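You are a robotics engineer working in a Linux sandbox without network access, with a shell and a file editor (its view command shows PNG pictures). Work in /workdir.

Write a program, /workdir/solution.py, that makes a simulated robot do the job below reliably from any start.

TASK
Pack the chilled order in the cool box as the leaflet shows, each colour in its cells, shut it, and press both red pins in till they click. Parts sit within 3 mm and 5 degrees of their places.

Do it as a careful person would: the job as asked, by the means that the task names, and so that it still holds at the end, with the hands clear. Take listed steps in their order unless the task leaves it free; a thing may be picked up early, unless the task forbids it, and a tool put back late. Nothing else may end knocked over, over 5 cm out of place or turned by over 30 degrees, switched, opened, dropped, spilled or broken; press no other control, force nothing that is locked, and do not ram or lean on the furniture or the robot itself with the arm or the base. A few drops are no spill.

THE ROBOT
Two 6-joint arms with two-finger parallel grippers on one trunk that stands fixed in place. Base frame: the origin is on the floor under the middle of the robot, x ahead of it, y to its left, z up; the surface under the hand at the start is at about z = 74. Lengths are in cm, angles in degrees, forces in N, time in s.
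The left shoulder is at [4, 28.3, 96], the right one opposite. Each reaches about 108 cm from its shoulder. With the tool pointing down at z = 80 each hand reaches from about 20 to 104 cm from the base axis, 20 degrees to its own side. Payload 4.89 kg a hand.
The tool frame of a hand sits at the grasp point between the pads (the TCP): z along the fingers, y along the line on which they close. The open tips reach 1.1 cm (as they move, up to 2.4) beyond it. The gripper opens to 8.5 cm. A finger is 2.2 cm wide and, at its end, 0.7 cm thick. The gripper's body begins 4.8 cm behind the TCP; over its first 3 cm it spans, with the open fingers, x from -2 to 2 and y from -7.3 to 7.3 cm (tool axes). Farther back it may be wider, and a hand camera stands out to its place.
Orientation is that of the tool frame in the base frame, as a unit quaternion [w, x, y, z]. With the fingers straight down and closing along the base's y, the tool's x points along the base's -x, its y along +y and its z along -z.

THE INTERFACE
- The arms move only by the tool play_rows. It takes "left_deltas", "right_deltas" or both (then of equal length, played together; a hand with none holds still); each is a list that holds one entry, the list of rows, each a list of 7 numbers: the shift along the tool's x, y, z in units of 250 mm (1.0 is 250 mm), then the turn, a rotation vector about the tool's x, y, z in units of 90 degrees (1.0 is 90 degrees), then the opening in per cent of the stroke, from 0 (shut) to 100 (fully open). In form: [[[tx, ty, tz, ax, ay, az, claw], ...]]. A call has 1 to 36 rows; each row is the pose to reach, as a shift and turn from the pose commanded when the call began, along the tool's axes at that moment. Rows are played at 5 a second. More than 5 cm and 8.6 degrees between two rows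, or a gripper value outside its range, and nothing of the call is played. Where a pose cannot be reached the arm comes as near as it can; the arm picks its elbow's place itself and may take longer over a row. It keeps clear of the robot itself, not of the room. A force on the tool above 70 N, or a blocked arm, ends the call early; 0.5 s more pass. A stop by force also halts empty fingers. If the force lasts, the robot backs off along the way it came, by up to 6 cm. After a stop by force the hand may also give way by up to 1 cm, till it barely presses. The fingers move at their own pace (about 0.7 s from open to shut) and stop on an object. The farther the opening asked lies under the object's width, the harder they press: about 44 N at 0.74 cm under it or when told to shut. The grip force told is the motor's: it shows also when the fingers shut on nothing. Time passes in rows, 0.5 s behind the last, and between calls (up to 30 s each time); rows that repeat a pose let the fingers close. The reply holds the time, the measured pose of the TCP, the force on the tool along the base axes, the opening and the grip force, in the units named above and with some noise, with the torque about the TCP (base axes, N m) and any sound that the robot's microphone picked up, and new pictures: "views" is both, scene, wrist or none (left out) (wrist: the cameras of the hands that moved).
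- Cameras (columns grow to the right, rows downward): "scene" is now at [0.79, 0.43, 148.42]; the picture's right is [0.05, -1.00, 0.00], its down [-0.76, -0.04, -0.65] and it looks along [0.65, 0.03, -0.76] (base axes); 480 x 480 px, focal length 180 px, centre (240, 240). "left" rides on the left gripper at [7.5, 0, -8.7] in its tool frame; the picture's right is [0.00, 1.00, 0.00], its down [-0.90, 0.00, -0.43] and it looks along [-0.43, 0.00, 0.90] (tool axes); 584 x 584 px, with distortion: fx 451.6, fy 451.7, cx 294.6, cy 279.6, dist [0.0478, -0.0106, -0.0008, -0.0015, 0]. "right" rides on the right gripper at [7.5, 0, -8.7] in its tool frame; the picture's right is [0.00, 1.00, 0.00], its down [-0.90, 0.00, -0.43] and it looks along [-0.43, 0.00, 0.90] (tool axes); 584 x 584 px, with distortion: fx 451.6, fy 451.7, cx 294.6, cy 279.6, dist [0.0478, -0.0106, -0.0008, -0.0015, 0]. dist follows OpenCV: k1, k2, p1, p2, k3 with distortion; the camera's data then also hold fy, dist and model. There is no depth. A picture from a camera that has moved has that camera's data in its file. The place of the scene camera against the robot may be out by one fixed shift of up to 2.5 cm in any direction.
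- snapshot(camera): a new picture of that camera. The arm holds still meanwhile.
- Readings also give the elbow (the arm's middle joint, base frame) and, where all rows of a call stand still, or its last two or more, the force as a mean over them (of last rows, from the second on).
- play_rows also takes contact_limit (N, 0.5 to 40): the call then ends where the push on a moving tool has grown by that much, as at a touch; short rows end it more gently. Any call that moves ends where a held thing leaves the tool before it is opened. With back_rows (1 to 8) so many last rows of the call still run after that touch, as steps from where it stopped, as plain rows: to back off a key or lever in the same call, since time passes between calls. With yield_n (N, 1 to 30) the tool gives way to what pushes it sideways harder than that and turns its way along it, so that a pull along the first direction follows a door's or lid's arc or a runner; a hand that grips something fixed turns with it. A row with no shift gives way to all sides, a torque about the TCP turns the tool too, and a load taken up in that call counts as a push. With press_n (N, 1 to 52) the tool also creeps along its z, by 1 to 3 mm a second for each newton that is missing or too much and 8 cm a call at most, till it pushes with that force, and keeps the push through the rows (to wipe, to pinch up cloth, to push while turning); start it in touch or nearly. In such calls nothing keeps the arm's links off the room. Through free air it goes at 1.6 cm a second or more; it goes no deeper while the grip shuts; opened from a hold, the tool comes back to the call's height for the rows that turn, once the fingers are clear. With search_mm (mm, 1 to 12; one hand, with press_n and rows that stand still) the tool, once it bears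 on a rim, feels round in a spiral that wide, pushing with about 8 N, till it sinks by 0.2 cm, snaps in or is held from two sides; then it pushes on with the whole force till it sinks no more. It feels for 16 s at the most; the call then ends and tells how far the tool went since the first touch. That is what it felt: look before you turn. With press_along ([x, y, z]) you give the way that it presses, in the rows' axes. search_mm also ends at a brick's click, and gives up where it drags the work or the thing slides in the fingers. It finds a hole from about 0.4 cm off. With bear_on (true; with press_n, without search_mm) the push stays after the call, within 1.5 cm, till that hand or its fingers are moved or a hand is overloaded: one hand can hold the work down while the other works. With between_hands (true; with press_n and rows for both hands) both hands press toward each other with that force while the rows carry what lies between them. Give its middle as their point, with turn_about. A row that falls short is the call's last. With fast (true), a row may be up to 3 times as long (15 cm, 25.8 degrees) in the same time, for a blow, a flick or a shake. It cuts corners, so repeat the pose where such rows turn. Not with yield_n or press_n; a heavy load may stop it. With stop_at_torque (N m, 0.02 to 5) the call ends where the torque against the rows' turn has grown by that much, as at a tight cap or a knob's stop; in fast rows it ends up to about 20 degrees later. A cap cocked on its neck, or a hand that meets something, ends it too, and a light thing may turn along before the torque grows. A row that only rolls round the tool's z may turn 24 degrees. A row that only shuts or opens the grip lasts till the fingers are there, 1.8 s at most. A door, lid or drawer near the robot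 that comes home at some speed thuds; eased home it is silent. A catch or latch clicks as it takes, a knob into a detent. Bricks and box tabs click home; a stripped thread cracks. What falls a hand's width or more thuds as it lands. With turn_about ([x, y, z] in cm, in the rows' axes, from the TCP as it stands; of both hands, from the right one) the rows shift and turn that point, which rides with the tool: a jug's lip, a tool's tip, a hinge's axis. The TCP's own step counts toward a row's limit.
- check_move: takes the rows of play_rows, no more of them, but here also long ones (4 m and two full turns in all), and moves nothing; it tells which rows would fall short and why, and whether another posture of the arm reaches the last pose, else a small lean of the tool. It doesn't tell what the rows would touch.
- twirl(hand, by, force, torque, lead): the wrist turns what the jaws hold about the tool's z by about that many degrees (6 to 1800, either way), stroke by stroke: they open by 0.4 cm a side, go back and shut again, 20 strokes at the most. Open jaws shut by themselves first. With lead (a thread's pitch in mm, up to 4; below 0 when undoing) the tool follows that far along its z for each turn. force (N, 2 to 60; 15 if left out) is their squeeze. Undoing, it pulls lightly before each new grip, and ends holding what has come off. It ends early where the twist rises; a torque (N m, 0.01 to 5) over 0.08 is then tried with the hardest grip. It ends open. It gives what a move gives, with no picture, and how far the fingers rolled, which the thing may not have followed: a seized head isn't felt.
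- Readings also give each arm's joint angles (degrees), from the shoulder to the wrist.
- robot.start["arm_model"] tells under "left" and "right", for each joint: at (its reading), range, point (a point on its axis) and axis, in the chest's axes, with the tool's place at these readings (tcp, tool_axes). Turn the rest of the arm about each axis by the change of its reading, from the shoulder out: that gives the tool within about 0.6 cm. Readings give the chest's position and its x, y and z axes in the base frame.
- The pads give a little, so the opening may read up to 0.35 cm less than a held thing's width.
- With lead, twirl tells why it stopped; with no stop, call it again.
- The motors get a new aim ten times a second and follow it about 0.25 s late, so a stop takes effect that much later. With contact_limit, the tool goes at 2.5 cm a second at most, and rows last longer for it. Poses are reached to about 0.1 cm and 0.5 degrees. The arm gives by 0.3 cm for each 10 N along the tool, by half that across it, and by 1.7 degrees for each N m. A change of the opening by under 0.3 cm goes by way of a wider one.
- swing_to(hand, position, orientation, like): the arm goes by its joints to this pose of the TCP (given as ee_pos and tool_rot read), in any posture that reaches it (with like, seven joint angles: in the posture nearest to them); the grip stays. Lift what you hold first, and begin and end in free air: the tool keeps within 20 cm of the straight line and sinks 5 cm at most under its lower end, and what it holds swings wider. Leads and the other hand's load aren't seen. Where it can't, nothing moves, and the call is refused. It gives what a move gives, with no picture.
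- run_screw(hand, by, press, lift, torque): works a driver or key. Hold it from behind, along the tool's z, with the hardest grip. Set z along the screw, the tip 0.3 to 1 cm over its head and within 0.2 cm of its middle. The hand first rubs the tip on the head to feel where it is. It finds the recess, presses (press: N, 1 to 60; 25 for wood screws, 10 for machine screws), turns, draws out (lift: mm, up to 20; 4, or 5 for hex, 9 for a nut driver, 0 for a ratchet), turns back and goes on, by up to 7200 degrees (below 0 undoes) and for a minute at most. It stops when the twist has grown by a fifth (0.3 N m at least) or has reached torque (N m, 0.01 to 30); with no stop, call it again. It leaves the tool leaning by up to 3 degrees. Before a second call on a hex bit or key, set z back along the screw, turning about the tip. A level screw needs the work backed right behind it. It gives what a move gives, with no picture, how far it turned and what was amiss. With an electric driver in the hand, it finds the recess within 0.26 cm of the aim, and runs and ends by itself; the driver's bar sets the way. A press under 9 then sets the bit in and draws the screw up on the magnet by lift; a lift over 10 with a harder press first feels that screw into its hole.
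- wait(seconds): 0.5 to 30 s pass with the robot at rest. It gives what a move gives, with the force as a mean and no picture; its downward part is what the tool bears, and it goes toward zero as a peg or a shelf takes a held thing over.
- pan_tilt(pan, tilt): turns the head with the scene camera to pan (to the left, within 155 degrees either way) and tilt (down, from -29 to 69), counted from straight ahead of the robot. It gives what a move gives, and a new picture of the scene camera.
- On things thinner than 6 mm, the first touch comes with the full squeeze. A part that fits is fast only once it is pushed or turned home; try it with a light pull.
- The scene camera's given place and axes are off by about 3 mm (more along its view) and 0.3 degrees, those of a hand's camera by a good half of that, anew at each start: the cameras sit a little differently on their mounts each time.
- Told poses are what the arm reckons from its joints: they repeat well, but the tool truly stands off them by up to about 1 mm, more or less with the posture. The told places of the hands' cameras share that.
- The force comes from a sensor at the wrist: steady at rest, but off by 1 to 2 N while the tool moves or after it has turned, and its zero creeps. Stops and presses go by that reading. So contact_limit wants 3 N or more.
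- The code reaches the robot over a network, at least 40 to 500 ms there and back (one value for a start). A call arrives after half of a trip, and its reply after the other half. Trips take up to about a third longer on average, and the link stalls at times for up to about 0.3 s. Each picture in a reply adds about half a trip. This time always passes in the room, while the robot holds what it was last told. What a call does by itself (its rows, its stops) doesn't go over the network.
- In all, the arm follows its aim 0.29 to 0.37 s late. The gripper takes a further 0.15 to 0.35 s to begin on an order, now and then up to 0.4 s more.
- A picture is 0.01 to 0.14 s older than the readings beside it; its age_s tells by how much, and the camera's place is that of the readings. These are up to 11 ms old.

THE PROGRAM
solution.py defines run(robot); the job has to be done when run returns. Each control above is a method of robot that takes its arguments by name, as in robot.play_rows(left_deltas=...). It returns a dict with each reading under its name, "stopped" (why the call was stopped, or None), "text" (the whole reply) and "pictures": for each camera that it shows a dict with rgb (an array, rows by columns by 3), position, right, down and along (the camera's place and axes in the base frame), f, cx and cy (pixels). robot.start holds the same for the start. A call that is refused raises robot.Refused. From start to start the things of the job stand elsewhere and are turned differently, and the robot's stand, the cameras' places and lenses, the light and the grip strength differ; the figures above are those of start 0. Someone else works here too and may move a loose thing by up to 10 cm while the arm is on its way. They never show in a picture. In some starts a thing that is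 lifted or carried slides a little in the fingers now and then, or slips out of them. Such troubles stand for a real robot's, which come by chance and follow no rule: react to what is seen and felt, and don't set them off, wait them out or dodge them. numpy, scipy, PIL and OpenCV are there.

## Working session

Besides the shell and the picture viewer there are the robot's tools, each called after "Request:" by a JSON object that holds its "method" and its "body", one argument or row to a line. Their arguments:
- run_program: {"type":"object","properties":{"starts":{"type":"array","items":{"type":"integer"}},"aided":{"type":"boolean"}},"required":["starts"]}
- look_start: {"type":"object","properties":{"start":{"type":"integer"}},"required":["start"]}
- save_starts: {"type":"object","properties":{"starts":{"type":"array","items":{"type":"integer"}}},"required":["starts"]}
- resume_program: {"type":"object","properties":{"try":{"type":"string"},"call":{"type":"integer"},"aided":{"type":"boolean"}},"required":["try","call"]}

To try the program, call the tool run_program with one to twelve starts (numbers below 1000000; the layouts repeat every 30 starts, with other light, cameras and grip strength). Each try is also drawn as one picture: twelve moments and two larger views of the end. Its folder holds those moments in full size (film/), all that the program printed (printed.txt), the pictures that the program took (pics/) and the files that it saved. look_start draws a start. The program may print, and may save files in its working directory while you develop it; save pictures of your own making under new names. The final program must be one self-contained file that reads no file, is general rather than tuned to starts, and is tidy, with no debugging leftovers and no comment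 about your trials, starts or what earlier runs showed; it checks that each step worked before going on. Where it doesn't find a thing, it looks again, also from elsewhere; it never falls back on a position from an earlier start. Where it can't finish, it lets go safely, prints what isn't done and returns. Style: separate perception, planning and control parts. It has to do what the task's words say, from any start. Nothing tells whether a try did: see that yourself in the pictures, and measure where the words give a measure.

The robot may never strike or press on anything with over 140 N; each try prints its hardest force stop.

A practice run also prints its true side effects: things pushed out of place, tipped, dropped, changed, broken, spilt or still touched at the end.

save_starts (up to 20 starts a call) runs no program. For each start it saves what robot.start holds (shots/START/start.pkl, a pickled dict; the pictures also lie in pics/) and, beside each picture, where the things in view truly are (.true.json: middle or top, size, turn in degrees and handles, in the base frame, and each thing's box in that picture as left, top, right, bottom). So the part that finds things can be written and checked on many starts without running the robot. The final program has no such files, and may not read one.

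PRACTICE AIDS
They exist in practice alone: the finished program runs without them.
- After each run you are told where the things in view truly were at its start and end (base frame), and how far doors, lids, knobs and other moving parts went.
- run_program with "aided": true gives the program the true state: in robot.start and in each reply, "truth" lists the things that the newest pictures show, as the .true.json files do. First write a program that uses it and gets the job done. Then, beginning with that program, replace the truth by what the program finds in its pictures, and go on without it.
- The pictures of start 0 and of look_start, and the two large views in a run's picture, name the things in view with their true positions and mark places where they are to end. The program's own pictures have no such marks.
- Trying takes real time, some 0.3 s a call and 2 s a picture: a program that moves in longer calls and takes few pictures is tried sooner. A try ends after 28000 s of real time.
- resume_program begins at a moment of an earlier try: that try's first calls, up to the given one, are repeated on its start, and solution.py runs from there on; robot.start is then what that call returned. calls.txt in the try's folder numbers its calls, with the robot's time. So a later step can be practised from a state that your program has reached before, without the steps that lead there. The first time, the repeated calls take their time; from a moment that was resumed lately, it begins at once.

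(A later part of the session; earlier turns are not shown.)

```bash
cd /workdir; cat src/60_job.py
```

```text
# ======================================================================================
# The job
# ======================================================================================

# Looks as (point in the station frame, distance, heading of the hand).
BOX_LOOKS = {"left": [((0, 0, 82), 28, heading) for heading in (0, -70, -140, 70)],
             "right": [((0, -5, 82), 28, heading) for heading in (30, 100, 160, -40)]}
TABLE_LOOKS = {"left": [((x, y, BOARD_Z), 42, heading) for x, y, heading in (
                   (-27, 8, 0), (-24, 36, 0), (-4, 32, 0), (-10, 28, -80), (-28, 14, -80))],
               "right": [((x, y, BOARD_Z), 42, heading) for x, y, heading in (
                   (-4, -42, -80), (12, -36, -10), (-4, -46, -20), (-26, -42, -10), (-28, -14, 0), (-8, -26, 0),
                   (4, -32, 80), (-20, -28, 80))]}
WIDE_LOOKS = {side: [((x, s * y, BOARD_Z), 42, 0) for x, y in (
                  (-36, 8), (-36, 28), (-36, 48), (-14, 48), (10, 48), (10, 28), (-14, 28), (-14, 8))]
              for side, s in SIDES.items()}
CLOSE_LOOKS = 5                                 # at a spot where something went wrong
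MOST_MOVES, MOST_SETBACKS = 90, 16              # in all, and in a row without a part getting packed


def find_station(robot):
    """The station's rough pose as the head's camera sees it, or None."""
    picture = robot.start["pictures"]["scene"]
    for pan, tilt in ((0, 45), (-20, 40), (20, 40), (0, 30)):
        station, share = locate_station(View(picture, Camera()))
        if share > 0.5:
            return station
        picture = robot.pan_tilt(pan=pan, tilt=tilt)["pictures"]["scene"]
    return None


class Packer:
    """Does the job, step by step."""

    def __init__(self, robot, station):
        self.arms = {side: Arm(robot, side) for side in SIDES}
        self.scene = Scene(station)
        self.planner = Planner(self.scene)
        self.headings = cycle((40, -40, 90, -90, 0))    # each search of the table is turned differently
        self.pressed = []

    # ---- getting about

    def go(self, arm, joints, look=False):
        other = self.arms[opposite(arm.side)]
        way = self.planner.route(arm.side, arm.joints, joints, arm.spread, arm_balls(other.side, other.joints), arm.load)
        arm.follow(way, look)

    def park(self, arm):
        if np.abs(arm.joints - PARKED[arm.side]).max() > 3.0:
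            arm.opening = STROKE if arm.load is None else arm.opening
            self.go(arm, PARKED[arm.side])

    def travel(self, arm, tool):
        """Takes the hand to a pose above the things on the table and returns the view from there."""
        self.park(self.arms[opposite(arm.side)])
        self.go(arm, arm_joints(arm.side, tool), look=True)
        return arm.view()

    def way_out(self, arm, tool, opening, load=None, without=None, lengthwise=False):
        way = self.planner.way_out(arm.side, tool, opening, load, without, lengthwise)
        if way is None:
            raise Trouble(f"the {arm.side} hand has no room")
        return way

    def withdraw(self, arm, extra=0):
        """Raises the hand from wherever it is until it can travel freely, and by so many cm more."""
        poses = lifted(arm.side, arm.tool, np.arange(0.0, 30.0))
        gaps = self.planner.gaps(arm.side, poses, arm.spread, self.planner.transit_bodies(), arm.load)
        free = np.flatnonzero(gaps > 1.0)
        if len(free) and len(rest := poses[1:free[0] + 1 + extra]):
            arm.follow(rest)

    # ---- looking

    def look(self, arm, point, distance, like, avoid=()):
        """A list with a view of the point, which is empty if the hand cannot get one."""
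        tool = self.planner.viewpoint(arm.side, point, distance, like, avoid)
        arm.opening = STROKE
        return [] if tool is None else [self.travel(arm, tool)]

    def looks(self, arm, listed, turned=0):
        return [view for point, distance, heading in listed for view in self.look(
            arm, apply(self.scene.station, [point])[0], distance, turn("z", heading + turned) @ POINTING_DOWN)]

    def find_box(self, arm):
        for heading in (0, -40, 40, 0):
            for view in self.looks(arm, [((-3, 0, 82), 34, heading)]):
                self.scene.station, confirmed = locate_box(view, self.scene.station)
                if confirmed > 0.85:
                    return
        raise Trouble("the cool box is not to be made out")

    def calibrate(self, arm):
        views = []
        for turned in (0, 30, -30):
            views += self.looks(arm, BOX_LOOKS[arm.side], turned)
            if len(views) > 2:
                station, confirmed = calibrate(views, self.scene.station)
                if confirmed > 0.8:
                    return station, views
        raise Trouble(f"the {arm.side} hand's camera does not agree with itself")

    def survey(self, views):
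        """Brings the parts up to date from the views, and looks all over the table as long as any are missing."""
        update_parts(self.scene, views)
        for _ in range(2):
            turned = next(self.headings)
            for side in ("right", "left"):
                if any(self.scene.missing(kind) for kind, _ in LEAFLET):
                    views = views + self.looks(self.arms[side], WIDE_LOOKS[side], turned)
                    update_parts(self.scene, views)

    def look_around(self, point):
        """Looks anew at the things around a point, from several sides."""
        views = []
        for arm in sorted([*self.arms.values()] * CLOSE_LOOKS, key=lambda arm: np.linalg.norm(arm.tool[:2, 3] - point[:2])):
            if len(views) < CLOSE_LOOKS:
                views += self.look(arm, point, 38, arm.tool, [point - view.eye for view in views])
        update_station(self.scene, views)
        self.survey(views)
        note_seated(self.scene, views)

    # ---- handling

    def aim_at(self, part, views):
        """Measures the part anew. It is trouble if it is not where the plan has it."""
        pose = measure_part(self.scene, part, views)
        if pose is None:
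            self.scene.parts.remove(part)
            raise Trouble(f"the {part.kind.name} is not where it was")
        change, part.pose = part.displacement(pose), pose
        if change > 0.7:
            raise Trouble(f"the {part.kind.name} has moved")

    def reach_for(self, move):
        """Brings the fingers to just short of a part, measuring it on the way. Returns the corners of the way back."""
        arm, part = self.arms[move.side], move.part
        _, top = self.way_out(arm, move.grasp, arm.opening, None, part, move.lengthwise)
        views = [self.travel(arm, top)]
        self.aim_at(part, views)
        arm.approach(standoff(move.grasp, move.lengthwise), look=True)
        self.aim_at(part, views + [arm.view()])
        return standoff(move.grasp, move.lengthwise), top

    def pick(self, move):
        arm, part, load = self.arms[move.side], move.part, move.load
        opening = arm.opening = self.planner.opening(arm.side, move.grasp, load.grip, part, move.lengthwise)
        corner, top = self.reach_for(move)
        way = (corner, top) if move.target is None else self.way_out(arm, move.grasp, load.grip.width, load, part)
        if load.grip.depth < 0.2:       # so shallow a grip needs the fingertips right on the ground
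            arm.feel(corner, moved(move.grasp, -0.4 * UP), 0.2)
        else:
            arm.feel(corner, move.grasp, 0.5)
        if arm.tool[2, 3] > move.grasp[2, 3] + 0.3:
            arm.glide(corner)
            raise Trouble(f"the fingers met something on the way to the {part.kind.name}")
        arm.grip(load)
        self.scene.parts.remove(part)
        if not part.is_fallen:
            arm.glide(*way, spacing=1.2)
        elif arm.play(path(arm.tool, *way, spacing=1.0), contact_limit=STUCK):
            arm.release(opening)
            raise Trouble(f"the {part.kind.name} is caught")

    def shove(self, move):
        """Slides a part with shut fingers."""
        arm, offset = self.arms[move.side], move.target[:3, 3] - move.part.pose[:3, 3]
        arm.opening = 0.0
        corner, _ = self.reach_for(move)
        on_top = move.part.distance(apply(move.grasp, [(0.0, 0.0, fingertip(0.0))]) - 0.5 * UP)[0] < 0.3
        arm.sweep(offset, arm.feel(corner, moved(move.grasp, -0.4 * on_top * UP), 0.2))
        self.scene.parts.remove(move.part)
        arm.glide(standoff(arm.tool))

    def hand_over(self, move):
        """Passes the load to the other hand."""
        giver, taker, taken = self.arms[move.side], self.arms[opposite(move.side)], move.taken_over
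        views = [self.travel(giver, move.delivery)]
        taker.opening = TAKER_OPENING
        self.go(taker, arm_joints(taker.side, move.target @ inverse(taken.in_hand) @ shift(z=-TAKER_BACK)), look=True)
        start = taker.tool
        pose = measure_offered(views + [taker.view()], Part(taken.kind, giver.tool @ move.load.in_hand))
        grasp = pose @ inverse(taken.in_hand)
        try:
            taker.approach(grasp @ shift(z=-STANDOFF))
            if taker.feel(taker.tool, grasp, 0.5):
                raise Trouble(f"the fingers met something on the way to the {taken.kind.name}")
            taker.grip(taken)
            giver.release(move.load.grip.width + WIDE_PLAY)
            giver.back_off(GIVER_BACK)
        finally:
            taker.glide(start)

    def hover(self, move):
        """Carries the load to just over its target. Returns the tool's pose at the target, and the one to leave by."""
        arm, scene, load = self.arms[move.side], self.scene, self.arms[move.side].load
        _, top = self.way_out(arm, move.target @ inverse(load.in_hand), arm.spread, load)
        view = self.travel(arm, top)
        in_hand = measure_load(view, load.kind, load.grip, load.in_hand, move.part.tilt)
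        if in_hand is not None:
            arm.load = load = Load(load.kind, load.grip, in_hand)
        elif move.place is not None:
            raise Trouble(f"the {load.kind.name} has turned in the fingers")
        tool = move.target @ inverse(load.in_hand)
        landmark = scene.landmark(load.kind, move.target)
        if landmark is not None:
            tool = measure_landmark(scene, view, landmark, Body(load.kind.shape, arm.tool @ load.in_hand)) @ tool
        corner = moved(tool, upright_rise(scene, load.kind, move.target) * UP)
        arm.approach(at_height(corner, max(corner[2, 3], top[2, 3] - 1.0)), corner)
        return tool, top

    def lower(self, move, tool):
        """Lowers the load from over its target. Returns whether it went down."""
        arm, kind = self.arms[move.side], move.part.kind
        if self.scene.landmark(kind, move.target) is None:
            arm.sink(tool[2, 3] - 2.0, TOUCH)
            return True
        if kind in STRIPS and move.place is not None:
            return arm.thread(tool, ledge(self.scene, arm.side, kind, move.target))
        return arm.insert(tool, firmly=kind in (*STRIPS, LID))

    def place(self, move):
        """Puts the load down at its target and checks that a packed part sits right."""
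        arm, part = self.arms[move.side], Part(move.part.kind, move.target)
        for _ in range(3):
            tool, top = self.hover(move)
            if self.lower(move, tool):
                break
            self.withdraw(arm)
        else:
            raise Trouble(f"the {part.kind.name} did not go down into its place")
        arm.release(self.planner.opening(arm.side, arm.tool, move.load.grip, part))
        self.scene.parts.append(part)
        arm.glide(standoff(arm.tool), top, look=move.place is not None)
        if move.place is not None and not is_seated(self.scene, part, [arm.view()]):
            raise Trouble(f"the {part.kind.name} does not sit right")
        part.place = move.place

    def let_go(self, arm):
        """Lowers the load, however it hangs, until it touches, on a free spot if there is a way to one."""
        with suppress(Trouble):
            self.withdraw(arm, extra=4)
            self.travel(arm, self.planner.over_free_spot(arm.side, arm.load))
        if arm.load is not None:
            arm.sink(TABLE_Z, TOUCH, 0.5)
            arm.release(arm.load.grip.span + WIDE_PLAY)
        self.withdraw(arm)

    def free_hand(self, arm):
        """Raises the hand; what it holds is set down out of the way."""
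        self.withdraw(arm)
        with suppress(Trouble):
            if arm.load is not None:
                self.place(self.planner.move_aside(arm.side, arm.load))
        if arm.load is not None:
            self.let_go(arm)

    def carry_out(self, move):
        arm = self.arms[move.side]
        if move.load.grip is None:
            self.shove(move)
            raise Trouble(f"the {move.part.kind.name} had to be slid into the open")
        self.pick(move)
        if move.target is None:
            self.let_go(arm)
            raise Trouble(f"the {move.part.kind.name} had to be laid out anew")
        if move.taken_over is None:
            self.place(move)
        else:
            self.hand_over(move)
            self.place(self.planner.move_aside(opposite(move.side), move.taken_over))

    def recover(self, point):
        """Frees the hands after a setback and looks at what has become of the things around a point."""
        for arm in sorted(self.arms.values(), key=lambda arm: arm.load is None):
            self.free_hand(arm)
        self.look_around(self.scene.top(point))

    def press(self, pin):
        """Presses a pin home with shut fingers."""
        side, tool = self.planner.press_pose(pin)
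        arm, home = self.arms[side], tool[2, 3] - PIN_TRAVEL
        arm.opening = 0.0
        _, top = self.way_out(arm, tool, 0.0, None, pin)
        self.travel(arm, top)
        for beyond in (0.8, 1.3):
            arm.approach(moved(tool, UP))
            lowest, heard = arm.push(home - beyond)
            if "snap" in heard or "click" in heard:
                break
        arm.glide(top)
        if abs(lowest - home) > 0.25:
            raise Trouble("a pin did not click home")
        pin.pose = moved(pin.pose, -PIN_TRAVEL * UP)
        self.pressed.append(pin)

    # ---- the steps of the job

    def prepare(self):
        """Finds the box, tunes both hands' cameras on it and finds all the parts."""
        left, right = self.arms.values()
        self.park(right)
        self.find_box(left)
        stations, views = [], []
        for arm in (left, right):
            station, box_views = self.calibrate(arm)
            stations.append(station)
            views += box_views + self.looks(arm, TABLE_LOOKS[arm.side])
        self.scene.station = twist(np.mean([step_of(station) for station in stations], axis=0))
        self.survey(views)

    def pack(self):
        """Brings the parts into their places in the leaflet's order."""
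        setbacks, trouble_spot = 0, None
        for _ in range(MOST_MOVES):
            move = None
            try:
                if trouble_spot is not None:
                    self.recover(trouble_spot)
                    trouble_spot = None
                if self.scene.next_kind() is None:
                    return
                move = self.planner.next_move(self.scene.next_kind(), setbacks)
                self.carry_out(move)
                setbacks *= move.place is None
            except Trouble as trouble:
                setbacks += 1
                if setbacks == MOST_SETBACKS:
                    raise
                print(f"Looking again, as {trouble}.")
                if trouble_spot is None:
                    trouble_spot = self.take_note(move, repeated=setbacks > 1)
        raise Trouble("the parts keep getting out of place")

    def take_note(self, move, repeated):
        """Draws the lesson from a move that failed, or from there being none. Returns where to look."""
        if move is None:
            doubtful = self.scene.loose(self.scene.next_kind())[:1]
            self.scene.parts = self.scene.without(doubtful).parts
            return doubtful[0].middle if doubtful else self.scene.station[:3, 3]
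        if repeated:
            self.planner.spoilt += [move.grasp, move.delivery]
        return self.arms[move.side].tool[:3, 3]

    def press_pins(self):
        for pin in [part for part in self.scene.parts if part.kind is PIN]:
            self.press(pin)

    def finish(self):
        """Leaves both hands empty and clear of everything."""
        for step, arm in product((self.free_hand, self.park), self.arms.values()):
            with suppress(Trouble):
                step(arm)

    def undone(self):
        steps = [f"{len(self.scene.open_places(kind))} x {kind.name} to put in place"
                 for kind, _ in LEAFLET if self.scene.open_places(kind)]
        return steps + [f"{len(PIN_HOLDERS) - len(self.pressed)} x pin to press"]


def run(robot):
    station = find_station(robot)
    if station is None:
        print("Nothing is done, as the cool box is not to be seen.")
        return
    packer = Packer(robot, station)
    try:
        packer.prepare()
        packer.pack()
        packer.press_pins()
        print("The order is packed, the lid is on and both pins are home.")
    except Trouble as trouble:
        print(f"Giving up, as {trouble}. Not done: {', '.join(packer.undone())}.")
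    packer.finish()
```

```bash
cd /workdir; cat src/30_perception.py
```

```text
# ======================================================================================
# Perception: pictures, edge fits, calibration and the search for parts
# ======================================================================================

# Typical log(red / green) and log(blue / green) of each tone under neutral light.
PALETTE = {"white": [(0.0, 0.0)], "mat": [(-0.3, 0.29)], "wood": [(0.2, -0.33)], "brown": [(0.3, -0.44)],
           "ice": [(-1.1, 0.5), (-0.58, 0.33)], "yellow": [(0.09, -0.72), (0.2, -1.1)],
           "orange": [(0.56, -1.25), (0.87, -1.2), (0.55, -0.8)], "red": [(1.45, -0.1), (1.1, -0.15)],
           "green": [(-0.95, -0.8), (-0.28, -1.1), (-0.33, -0.55)], "purple": [(0.95, 0.9), (1.05, 0.4), (0.6, 0.1)]}
TONES = [*PALETTE, "dark", "hole", "ground", "unseen"]
DARKNESS, SIGHT_RANGE = 50.0, 62.0
RESTING_SLACK, PROPPED_SLACK = (0.5, 0.5, 0.08, 0.3, 0.3, 10.0), (0.5, 0.5, 0.5, 10.0, 10.0, 10.0)
SURE = 0.85                 # the share of confirmed edges that leaves no doubt about a pose
NUDGES = np.vstack([np.eye(6), -np.eye(6)])
HALF_TURNS = [np.eye(4), turn("x", 180), turn("y", 180)]
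SEARCH_ORDER = [LID, BROWN, YELLOW, ICE, CARROT, KALE, BEET, LOGGER, PIN]
LOOKS_LIKE = {"wood": ("wood", "brown"), "brown": ("wood", "brown"), "ice": ("ice", "mat"), "hole": ()}


def is_tone(labels, *tones):
    return np.isin(TONES, [other for tone in tones for other in LOOKS_LIKE.get(tone, (tone,))])[labels]


def worth_table():
    """How each label (column) speaks for or against a surface of each tone (row) being there.

    The second half of the columns is for pixels that a known body accounts for."""
    alike = np.array([is_tone(np.arange(len(TONES)), tone) for tone in TONES])
    plain, known = np.where(alike, 1.0, -0.15), np.where(alike, 0.0, -1.0)
    plain[:, TONES.index("ground")] = -1.0
    plain[:, TONES.index("unseen")] = known[:, TONES.index("dark")] = 0.0
    return np.hstack([plain, known])


WORTH = worth_table()


def chroma(colours):
    logs = np.log(colours + 4.0)
    return logs[..., ::2] - logs[..., 1:2]


def told_pose(picture, tool=None):
    """The camera's pose. A hand's camera is placed by the tool's pose, so that it agrees with the fingers."""
    pose = shift(*picture["position"]) if tool is None else tool @ CAMERA_MOUNT
    axes = np.array([picture["right"], picture["down"], picture["along"]])
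    pose[:3, :3] = Rotation.from_matrix(axes.T).as_matrix()
    return pose


class Camera:
    """What is learnt about one camera: its true seat against the told one, and its colour cast."""

    def __init__(self):
        self.correction = np.eye(4)
        self.cast = np.array([-0.09, 0.02])


class View:
    """One picture, freed of distortion. A hand's picture comes with its tool pose and finger opening."""

    def __init__(self, picture, camera, tool=None, opening=STROKE):
        self.camera, self.tool, self.opening = camera, tool, opening
        self.told = told_pose(picture, tool)
        self.focal = np.array([picture["f"], picture.get("fy", picture["f"])])
        self.centre = np.array([picture["cx"], picture["cy"]])
        lens = np.array([[self.focal[0], 0, self.centre[0]], [0, self.focal[1], self.centre[1]], [0, 0, 1]])
        rgb = np.asarray(picture["rgb"], np.float32)
        self.size = rgb.shape[1::-1]
        maps = cv2.initUndistortRectifyMap(lens, np.array(picture.get("dist", np.zeros(5))), None, lens, self.size,
                                           cv2.CV_32FC1)
        self.image = cv2.remap(cv2.GaussianBlur(rgb, (0, 0), 0.8), *maps, cv2.INTER_LINEAR, borderValue=(-1e6,) * 3)
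        self.clear = (self.image[..., 0] >= 0).astype(np.uint8)
        self.image = np.maximum(self.image, 0.0)
        if tool is not None:
            self.blank_hand()
        self.clear = cv2.erode(self.clear, np.ones((5, 5)), borderValue=0)

    @property
    def pose(self):
        return self.told @ self.camera.correction

    @property
    def eye(self):
        return self.pose[:3, 3]

    @cached_property
    def labels(self):
        """The number of each pixel's tone."""
        tint = chroma(self.image) - self.camera.cast.astype(np.float32)
        labels, nearest = np.zeros(self.clear.shape, np.uint8), np.full(self.clear.shape, np.inf, np.float32)
        for number, samples in enumerate(PALETTE.values()):
            for red, blue in samples:
                apart = (tint[..., 0] - red) ** 2 + (tint[..., 1] - blue) ** 2
                labels[apart < nearest] = number
                nearest = np.minimum(nearest, apart)
        labels[(np.linalg.norm(tint, axis=-1) < 0.3) & (self.image[..., 1] < DARKNESS)] = TONES.index("dark")
        labels[self.clear == 0] = TONES.index("unseen")
        return labels

    def project(self, points, pose=None):
        """The pixels at which points (... x 3) are seen, from the camera's pose or from another one."""
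        pose = self.pose if pose is None else pose
        local = (points - pose[:3, 3]) @ pose[:3, :3]
        return local[..., :2] / np.maximum(local[..., 2:], 0.05) * self.focal + self.centre

    def spot(self, pixel, heights):
        """The points at the given heights that are seen at a pixel."""
        sight = self.pose[:3, :3] @ (*((pixel - self.centre) / self.focal), 1.0)
        return self.eye + np.multiply.outer((heights - self.eye[2]) / sight[2], sight)

    def lookup(self, plane, pixels):
        """The values of a picture plane at the pixels; those outside count as on its border."""
        column, row = np.moveaxis(np.clip(np.rint(pixels), 0, np.subtract(self.size, 1)).astype(int), -1, 0)
        return plane[row, column]

    def outline(self, *clouds, margin=0):
        """Which pixels show the convex hull of one of the clouds of points."""
        plane = np.zeros(self.size[::-1], np.uint8)
        for points in clouds:
            ahead = points[(points - self.eye) @ self.pose[:3, 2] > 0.5]
            if len(ahead) > 2:
                cv2.fillConvexPoly(plane, cv2.convexHull(np.rint(self.project(ahead)).astype(np.int32)), 1)
        return cv2.dilate(plane, np.ones((2 * margin + 1,) * 2)) > 0

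    def blank_hand(self):
        half, tip = self.opening / 2, fingertip(self.opening)
        for s in (-1, 1):
            pad = product(both(1.15), (s * (half - 0.05), s * (half + 0.8)), (tip + 0.05, tip - 4.0))
            back = product(both(0.8), (s * half, s * (half + 1.4)), (tip - 0.8, tip - 4.0))
            links = [(x, s * y, z) for x in both(2.0) for y, z in (
                (half, tip - 4.2), (half + 0.8, tip - 3.6), (half + 3.6, tip - 4.3), (0.4, -6.2), (7.5, -8.0))]
            self.clear[self.outline(*[apply(self.tool, list(points)) for points in (pad, back, links)])] = 0


def visible_edges(view, body, screens):
    """Points on those outlines and creases of the body that the view shows, with their directions and lengths."""
    rows = body.shape.edge_samples
    sight = unit(apply(inverse(body.pose), [view.eye]) - rows[:, :3])
    first, second = (np.sum(rows[:, k:k + 3] * sight, axis=1) > 0 for k in (6, 9))
    crease = np.sum(rows[:, 6:9] * rows[:, 9:12], axis=1) < 0.6
    rows = rows[(first != second) | (first & crease)]
    rows = rows[view.lookup(view.clear, view.project(apply(body.pose, rows[:, :3]))) > 0]
    for screen in (body, *screens):
        rows = rows[~screen.hides(apply(body.pose, rows[:, :3]), view.eye)]
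    return rows[:, :3], rows[:, 3:6], rows[:, 12]


def match_edges(view, body, screens, reach):
    """Pairs points on the body's edges with edges in the picture up to reach pixels away.

    Returns the points (in the body's frame), the pixels found, their normals and weights, and the weight of
    all points that should have shown an edge."""
    points, directions, lengths = visible_edges(view, body, screens)
    if len(points) < 3:
        return np.zeros((0, 3)), np.zeros((0, 2)), np.zeros((0, 2)), np.zeros(0), 0.0
    pixels = view.project(apply(body.pose, points))
    run = view.project(apply(body.pose, points + lengths[:, None] * directions)) - pixels
    weights = np.minimum(np.linalg.norm(run, axis=1) / 5, 1.0)
    along = unit(run)
    normals = along[:, ::-1] * (-1, 1)
    step, local = 0.5, min(reach, 3.5)
    offsets = np.arange(-np.ceil(reach + 3), np.ceil(reach + 3) + step / 2, step)
    lines = pixels[:, None] + offsets[:, None] * normals[:, None]
    profile = sum(cv2.remap(view.image, (lines + k * along[:, None]).astype(np.float32), None, cv2.INTER_LINEAR)
                  for k in (-1.5, 0.0, 1.5)) / 3
    strength = np.linalg.norm(np.gradient(profile, step, axis=1) / np.sqrt(profile + 20.0), axis=-1)
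    strength *= view.lookup(view.clear, lines)
    expected = np.zeros(len(points))
    if reach > local:
        grid = np.arange(-np.ceil(reach), reach + 1)
        shifts = np.array([d for d in product(grid, grid) if np.hypot(*d) <= reach])
        slots = np.rint((normals @ shifts.T - offsets[0]) / step).astype(int)
        votes = weights @ np.take_along_axis(np.tanh(strength / 1.5), slots, axis=1)
        expected = normals @ shifts[np.argmax(votes * (1 - 0.1 * np.sum(shifts ** 2, axis=1) / reach ** 2))]
    before, middle, after = strength[:, :-2], strength[:, 1:-1], strength[:, 2:]
    apart = (offsets[1:-1] - expected[:, None]) / local
    peaks = (middle >= before) & (middle > after) & (before * after > 0) & (middle > 0.3) & (np.abs(apart) <= 1)
    best = np.arange(len(points)), np.argmax(peaks * np.sqrt(middle) * np.exp(-apart ** 2), axis=1)
    bend = np.maximum(2 * middle[best] - before[best] - after[best], 1e-6)
    found = pixels + (offsets[1:-1][best[1]] + step * (after[best] - before[best]) / (2 * bend))[:, None] * normals
    good = peaks[best]
    return points[good], found[good], normals[good], weights[good], weights.sum()


def fit_edges(views, body, slack, screens=(), reach=0.6, pivot=None, camera_slack=np.zeros(6)):
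    """Moves the body until its edges lie on those in the views, which may be up to reach cm off.

    slack tells how far it may shift (cm) and turn (degrees) along the axes of the pivot, and camera_slack
    the same for the views' camera, whose correction is then changed too.
    Returns the new pose and the share of its edges that the views confirm."""
    pivot = shift(*body.middle) if pivot is None else pivot
    scale = np.r_[slack, camera_slack] * np.tile(np.repeat([1.0, np.pi / 180], 3), 2)
    free = np.eye(12)[scale > 0] * scale
    first_correction = views[0].camera.correction

    def unpack(x):
        steps = x @ free
        return pivot @ twist(steps[:6]) @ inverse(pivot) @ body.pose, twist(steps[6:])

    def misfit(x, matches):
        pose, change = unpack(x)
        return np.concatenate([np.sum((view.project(apply(pose, points), seat @ change) - found) * normals, axis=1)
                               for view, seat, (points, found, normals, _, _) in zip(views, seats, matches)])

    seats = [view.pose for view in views]
    screens = [[screen for screen in screens if screen.may_hide(body, view.eye)] for view in views]
    x = np.zeros(len(free))
    for narrowing in (1.0, 0.4, 0.0, 0.0):
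        placed = Body(body.shape, unpack(x)[0])
        matches = [match_edges(view, placed, in_front,
                               max(2.5, narrowing * reach * view.focal[0] / np.linalg.norm(placed.middle - view.eye)))
                   for view, in_front in zip(views, screens)]
        weights = np.concatenate([match[3] for match in matches])
        first = misfit(x, matches)
        slopes = np.stack([(misfit(x + 1e-3 * e, matches) - first) / 1e-3 for e in np.eye(len(x))], axis=1)
        step = np.zeros(len(x))
        for tolerance in (30.0, 4.0, 2.0, 1.0, 0.7, 0.7)[0 if narrowing else 2:]:
            trust = 0.3 * weights / (1 + ((first + slopes @ step) / tolerance) ** 2)
            step = -np.linalg.solve((slopes.T * trust) @ slopes + np.eye(len(x)), (slopes.T * trust) @ first + x)
        x += step
        if np.any(camera_slack):
            views[0].camera.correction = first_correction @ unpack(x)[1]
    confirmed = weights[np.abs(misfit(x, matches)) < 1.2].sum()
    return unpack(x)[0], confirmed / max(sum(match[4] for match in matches), 1.0)


class Chart:
    """A view's labels, with those marked that known bodies account for, and how near those bodies are."""

    def __init__(self, scene, view):
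        self.view, self.plain = view, view.labels.copy()
        table, board = (view.outline(scene.spread(xs, ys, z)) for xs, ys, z in (
            (TABLE_X, TABLE_Y, TABLE_Z), (BOARD_X, BOARD_Y, BOARD_Z)))
        mat, wood = (self.plain == TONES.index(tone) for tone in ("mat", "wood"))
        self.plain[(board | ~table) & mat | ~board & wood] = TONES.index("ground")
        self.labels = self.plain
        self.nearness = np.zeros(self.plain.shape)      # one over the depth
        self.expected = np.full_like(self.plain, TONES.index("ground"))

    def draw(self, piece, pose):
        view = self.view
        pixels = cv2.findNonZero(view.outline(apply(pose, piece.corners)).view(np.uint8))
        planes = piece.planes @ inverse(pose) @ view.pose
        front = planes[planes[:, 3] > 0]
        if pixels is not None and len(front):
            pixels = pixels.reshape(-1, 2)
            rays = (pixels - view.centre) / view.focal
            nearness = np.min((front[:, :2] @ rays.T + front[:, 2:3]) / -front[:, 3:], axis=0)
            nearer = nearness > self.nearness[pixels[:, 1], pixels[:, 0]]
            columns, rows = pixels[nearer].T
            self.nearness[rows, columns], self.expected[rows, columns] = nearness[nearer], TONES.index(piece.tone)

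    def account_for(self, bodies):
        for body in bodies:
            for piece in body.shape.pieces:
                self.draw(piece, body.pose)
        known = np.zeros(self.plain.shape, bool)
        for number in set(np.unique(self.expected)) - {TONES.index("ground")}:
            cover = cv2.dilate(np.uint8(self.expected == number), np.ones((5, 5))) > 0
            known |= cover & is_tone(self.view.labels, TONES[number], "dark")
        self.labels = np.where(known, self.view.labels + len(TONES), self.plain)

    def read(self, points):
        """The labels at which points (... x 3) are seen; those behind a known body are unseen."""
        view = self.view
        pixels, depths = view.project(points), (points - view.eye) @ view.pose[:3, 2]
        hidden = (depths - 0.3) * view.lookup(self.nearness, pixels) > 1.0
        return np.where(hidden, TONES.index("unseen"), view.lookup(self.labels, pixels))


def agreement(charts, kind, poses):
    """How a part of the kind, at each of the poses, agrees with the charts.

    Returns a score, the area that shows in its main tone and the area where what is behind it shows instead;
    each chart counts up to 1."""
    places, normals, tones = kind.shape.patches
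    expected = np.array([TONES.index(tone) for tone in tones])
    points, normals = apply(poses, places - 0.1 * normals), normals @ np.swapaxes(poses[:, :3, :3], 1, 2)
< truncated lines 280-326 >
..., far=0.0) < -0.15
        return inside.reshape(len(poses), -1).mean(axis=1)

    def judge(self, kind, rivals, slack):
        """Refines supposed poses by the edges and returns the best sighting among them."""
        sightings = [Sighting()]
        for part in (Part(kind, pose) for pose in rivals):
            charts = self.showing(part.middle)
            if charts and self.scene.on_table(part.middle):
                pose, confirmed = fit_edges([chart.view for chart in charts], part, slack, self.known)
                score, shown, bare = agreement(charts, kind, pose[None])[:, 0]
                if shown > 0.2 and bare < 0.7 * shown and confirmed > 0.45 and self.intrusion(kind, pose[None])[0] < 0.1:
                    sightings.append(Sighting(pose, confirmed, max(score, 0.01) * confirmed ** 2))
        return max(sightings, key=lambda sighting: sighting.score)

    def blobs(self, kind):
        """Yields views and pixels where the kind's tone shows on the table unaccounted for, thickest first."""
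        tried = [np.uint8(~chart.view.outline(self.scene.spread(TABLE_X, TABLE_Y, 78.0))) for chart in self.charts]
        for _ in range(12):
            best = 0.1 * min(kind.shape.high - kind.shape.low) + 0.15, None, None, 0
            for number, (chart, done) in enumerate(zip(self.charts, tried)):
                mask = cv2.morphologyEx(np.uint8(WORTH[TONES.index(kind.tone)] == 1.0)[chart.labels], cv2.MORPH_CLOSE, np.ones((3, 3)))
                _, depth, _, pixel = cv2.minMaxLoc(cv2.distanceTransform(mask, cv2.DIST_L2, 3) * (done == 0))
                thickness = depth * (chart.view.eye[2] - 78.0) / chart.view.focal[0]
                if thickness > best[0]:
                    best = thickness, number, pixel, depth
            _, number, pixel, depth = best
            if number is None:
                return
            cv2.circle(tried[number], pixel, int(2 * depth), 1, -1)
            yield self.charts[number].view, np.array(pixel, float)

    def resting_guesses(self, kind, view, pixel):
        """Poses on the table or the board in which the part would cover the pixel, in groups of like ones."""
        places, _, tones = kind.shape.patches
        anchors = 0.7 * places[tones == kind.tone][:14] + 0.3 * kind.shape.middle
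        for rest, surface in product(kind.rests, (TABLE_Z, BOARD_Z)):
            level = kind.resting(rest, 0.0, 0.0, 0.0, surface)
            for headings in [[0.0]] if kind.is_round and abs(rest[2, 2]) == 1 else np.arange(0, 360, 15).reshape(-1, 3):
                poses = np.repeat(turn("z", np.array(headings)) @ level, len(anchors), axis=0)
                offsets = apply(poses[::len(anchors)], anchors).reshape(-1, 3)
                poses[:, :3, 3] += view.spot(pixel, offsets[:, 2]) - offsets
                poses = poses[self.scene.may_bear(apply(poses, [kind.shape.middle])[:, 0], surface)]
                if len(poses):
                    yield poses

    def propped_guesses(self, kind, view, pixel, count=12000):
        """Poses of any tilt and height in which the part would cover the pixel, in groups."""
        spots = view.spot(pixel, np.arange(TABLE_Z, 90.0, 0.2))
        odds = np.ones(len(spots))
        for chart in self.showing(spots[20]):
            odds *= 8.0 ** WORTH[TONES.index(kind.tone), chart.read(spots)]
        places, _, tones = kind.shape.patches
        turns = Rotation.random(count, self.chance).as_rotvec() * (1.0 if kind.tumbles else (0.3, 0.3, 1.0))
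        poses = twist(np.pad(turns, ((0, 0), (3, 0))))
        anchors = self.chance.choice(places[tones == kind.tone], (count, 1))
        poses[:, :3, 3] = self.chance.choice(spots, count, p=odds / odds.sum()) - apply(poses, anchors)[:, 0]
        return np.array_split(poses, 20)

    def climb(self, kind, poses, charts, slack):
        """The pose near the given ones that agrees best with the charts, and its score."""
        stride = np.where(np.greater(slack, 0.4), np.repeat([kind.shape.radius / 7, np.radians(10)], 3), 0.0)
        for spread in np.linspace(1.0, 0.0, np.count_nonzero(stride) ** 2 // 3 + 1):
            scores = agreement(charts, kind, poses)[0] - self.intrusion(kind, poses) * len(charts)
            best = poses[np.argmax(scores)]
            steps = self.chance.normal(size=(60, 6)) * stride * spread * np.arange(60).clip(0, 1)[:, None]
            poses = about(Part(kind, best).middle, twist(steps)) @ best
        return best, scores.max()

    def peaks(self, kind, groups, point, slack):
        """The rival poses that come out best from groups of guesses about a point."""
        charts = self.showing(point)
        groups = sorted(groups, key=lambda poses: -agreement(charts, kind, poses)[0].max())
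        peaks = sorted((self.climb(kind, poses, charts, slack) for poses in groups[:6]), key=lambda peak: -peak[1])
        return [pose for pose, height in peaks if height > max(0.1, 0.75 * peaks[0][1])]

    def polish(self, kind, rivals):
        """The best sighting near rival poses of a propped part, which are also tried turned over and slid along."""
        flips = about(kind.shape.middle, np.array(HALF_TURNS if kind.tumbles else [UPRIGHT]))
        best = self.judge(kind, [pose @ flip for pose in rivals for flip in flips], PROPPED_SLACK)
        for _ in range(3):
            if not 0.0 < best.confirmed < SURE:
                break
            nudges = about(kind.shape.middle, twist(NUDGES * np.repeat([kind.shape.radius / 8, np.radians(8)], 3)))
            rival = self.judge(kind, best.pose @ np.vstack([flips, nudges]), PROPPED_SLACK)
            if rival.score < 1.02 * best.score:
                break
            best = rival
        return best

    def identify(self, kind, view, pixel):
        """The sighting that best explains a blob. A part is taken to rest on the level unless it clearly does not."""
        point = view.spot(pixel, 78.0)
        rivals = self.peaks(kind, self.resting_guesses(kind, view, pixel), point, RESTING_SLACK)
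        resting = self.judge(kind, rivals, RESTING_SLACK)
        if resting.confirmed > SURE or len(self.showing(point)) < 2:
            return resting
        rivals = rivals[:2] + self.peaks(kind, self.propped_guesses(kind, view, pixel), point, PROPPED_SLACK)[:3]
        propped = self.polish(kind, rivals)
        return propped if propped.confirmed > 0.6 and propped.score > 1.25 * resting.score else resting

    def sightings(self, kind, hints):
        """Yields what is seen at the hinted poses and at the blobs of the kind's tone; the doubtful ones come last."""
        for pose in hints:
            sighting = self.judge(kind, [pose], RESTING_SLACK)
            if sighting.confirmed > 0.75:
                yield sighting
        doubtful = []
        for view, pixel in self.blobs(kind):
            sighting = self.identify(kind, view, pixel)
            if sighting.confirmed > 0.75:
                yield sighting
            elif sighting.score > 0:
                doubtful.append(sighting)
        for sighting in sorted(doubtful, key=lambda sighting: -sighting.score):
            if self.evidence(Part(kind, sighting.pose))[1] > 0.2:
                yield sighting

    def find(self, kind, count, hints=()):
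        """Up to so many more parts of the kind; hints are poses worth trying first."""
        found = []
        for sighting in islice(self.sightings(kind, hints), count):
            found.append(Part(kind, sighting.pose))
            self.account_for(found[-1:])
        return found


def locate_station(view):
    """The station's rough pose, from the colours of board, table, box and leaflet, and the share that fits."""
    level = Scene(np.eye(4))
    ground = level.spread(TABLE_X, TABLE_Y, TABLE_Z, 40)
    ground[:, 2] = [level.surface(point) for point in ground]
    marks = {"wood": ground[ground[:, 2] == TABLE_Z], "mat": ground[ground[:, 2] == BOARD_Z],
             "white": np.vstack([places[normals[:, 2] > 0.3].repeat(3, axis=0)
                                 for places, normals, _ in (BOX.patches, LEAFLET_STAND.patches)])}
    pose, share = shift(75.0), 0.0
    for span, step in ((30.0, 2.0), (3.0, 0.5)):
        offsets = np.arange(-span, span + step / 2, step)
        poses = np.array([pose @ shift(x, y) for x, y in product(offsets, offsets)])
        fitting = sum(view.lookup(is_tone(view.labels, tone), view.project(apply(poses, points))).sum(axis=1)
                      for tone, points in marks.items())
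        pose, share = poses[np.argmax(fitting)], fitting.max() / sum(map(len, marks.values()))
    return pose, share


def locate_box(view, station):
    """The station's pose from one close view of the box, given a rough one, and the share of edges that fit."""
    pose, confirmed = max((fit_edges([view], Body(BOX, station @ shift(x, y)), (2.0, 2.0, 0.5, 0.0, 0.0, 1.0), reach=2.0)
                           for x, y in product((-2.0, 0.0, 2.0), repeat=2)), key=lambda result: result[1])
    return moved(pose, -pose[2, 3] * UP), confirmed


def calibrate(views, station):
    """Sets the correction and colour cast of a hand's camera from its views of the empty box.

    Returns the station's pose as that hand finds it, and the share of the box's edges that fit."""
    camera, results = views[0].camera, []
    for depth in (0.0, 0.3, -0.3):
        camera.correction, pose = shift(z=depth), station
        for reach in (1.2, 0.5):
            pose, confirmed = fit_edges(views, Body(BOX, pose), (1.0, 1.0, 0.03, 0.0, 0.0, 0.5), reach=reach,
                                        camera_slack=(0.15, 0.15, 0.2, 0.25, 0.25, 0.25))
        results.append((confirmed, pose, camera.correction))
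    confirmed, pose, camera.correction = max(results, key=lambda result: result[0])
    rim = apply(pose, list(product(both(7.6), np.linspace(-10, 10, 20), [RIM_Z])))
    colours = [view.lookup(view.image, pixels)[view.lookup(view.clear, pixels) > 0]
               for view in views for pixels in [view.project(rim)]]
    if confirmed > 0.7:
        camera.cast = np.median(chroma(np.vstack(colours)), axis=0)
    return pose, confirmed


def update_station(scene, views):
    """Follows the box, with all that is packed in it, if the views show that its board has been pushed."""
    box = Body(BOX, scene.station)
    views = [view for view in views if view.lookup(view.clear, view.project(box.middle))]
    if views:
        pose, confirmed = fit_edges(views, box, (0.5, 0.5, 0.0, 0.0, 0.0, 1.0), scene.parts, 1.0)
        if confirmed > 0.75 and box.displacement(pose) > 0.2:
            for part in scene.parts:
                part.pose = pose @ inverse(box.pose) @ part.pose if part.packed else part.pose
            scene.station = pose


def update_parts(scene, views):
    """Checks the loose parts against new views, forgets those that are gone and looks for all that are missing."""
    if not views:
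        return
    search = Search(scene, views, scene.bodies(ON_TABLE) + [part for part in scene.parts if part.packed])
    doubtful = []
    for part in [part for part in scene.parts if not part.packed]:
        _, shown, bare = search.evidence(part)
        if bare > 0.15 + 0.4 * shown:
            doubtful.append((part, bare > 0.2 + shown))
            scene.parts.remove(part)
        else:
            search.account_for([part])
    for kind in SEARCH_ORDER:
        missing = scene.missing(kind)
        hints = [part.pose for part, _ in doubtful if part.kind is kind]
        hints += [scene.station @ pose for pose in SOCKETS.get(kind, ())]
        found = search.find(kind, missing, hints) if missing else []
        scene.parts += found
        unrefuted = [part for part, refuted in doubtful if part.kind is kind and not refuted
                     and all(np.linalg.norm(other.middle - part.middle) > 2.0 for other in found)]
        scene.parts += unrefuted[:missing - len(found)]


def measure_part(scene, part, views):
    """The part's pose from close views, or None if they do not show it about where it is thought to be."""
    slack = (0.3, 0.3, 0.15, 5.0, 5.0, 5.0) if part.is_askew else (0.3, 0.3, 0.08, 0.5, 0.5, 5.0)
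    pose, confirmed = fit_edges(views, part, slack, scene.screens(part))
    _, shown, bare = Search(scene, views, scene.screens(part)).evidence(Part(part.kind, pose))
    return pose if confirmed > 0.45 and bare < 0.1 + 0.4 * shown else None


def is_seated(scene, part, views):
    """Whether the views show a part sitting in its place."""
    pose, confirmed = fit_edges(views, part, (0.3, 0.3, 0.3, 3.0, 3.0, 3.0), scene.screens(part), 0.5)
    found = Part(part.kind, pose)
    return confirmed > 0.55 and np.linalg.norm(found.middle - part.middle) < 0.45 and found.tilt < 5.0


def note_seated(scene, views):
    """Counts those parts as packed that are due and that the views show in an empty place."""
    kind = scene.next_kind()
    for part in scene.loose(kind):
        for number, pose in scene.open_places(kind).items():
            seated = Part(kind, pose)
            if np.linalg.norm(seated.middle - part.middle) < 1.0 and is_seated(scene.without([part]), seated, views):
                part.pose, part.place = pose, number


def measure_load(view, kind, grip, in_hand, turned):
    """The pose of a held part in the tool frame, or None if the view does not show it in the fingers.

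    It may have slid down, and also sideways if the hand has turned it over by so many degrees."""
    pads = view.tool @ shift(z=fingertip(grip.width) - grip.depth)
    across = unit(np.cross(view.tool[:3, 1], UP))
    pads[:3, :3] = np.transpose([across, np.cross(UP, across), UP])
    slack = (0.08 + 0.3 * np.sin(np.radians(min(turned, 90.0))), 0.03, 0.3, 2.0 if kind is PIN else 0.3, 2.0 + turned / 30, 0.3)
    if kind in STRIPS:      # seen edge-on, a strip does not show how it lies within its own plane
        slack = (0.02, 0.03, 0.3, 0.3, 0.2, 0.3)
    slides = np.array([0.0, 0.4, 0.8, 1.2])
    fits = [fit_edges([view], Body(kind.shape, moved(view.tool @ in_hand, -slide * UP)), slack, reach=0.4, pivot=pads)
            for slide in slides]
    pose, confirmed = fits[np.argmax([confirmed for _, confirmed in fits] - slides / 10)]
    return inverse(view.tool) @ pose if confirmed > 0.4 else None


def measure_offered(views, part):
    """The pose of a part that one hand holds out to the other, from the views of both."""
    pose, confirmed = fit_edges(views, part, (0.4, 0.4, 0.4, 4.0, 4.0, 4.0), reach=1.0)
    return pose if confirmed > 0.5 else part.pose


def measure_landmark(scene, view, landmark, held):
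    """By how much the landmark stands off its supposed pose for the hand that has this view, as a motion."""
    screens = [body for body in scene.screens() if body.shape is not landmark.shape] + [held]
    pose, confirmed = fit_edges([view], landmark, (0.12, 0.12, 0.04, 0.0, 0.0, 0.25), screens, 0.3)
    return pose @ inverse(landmark.pose) if confirmed > 0.6 else np.eye(4)
```

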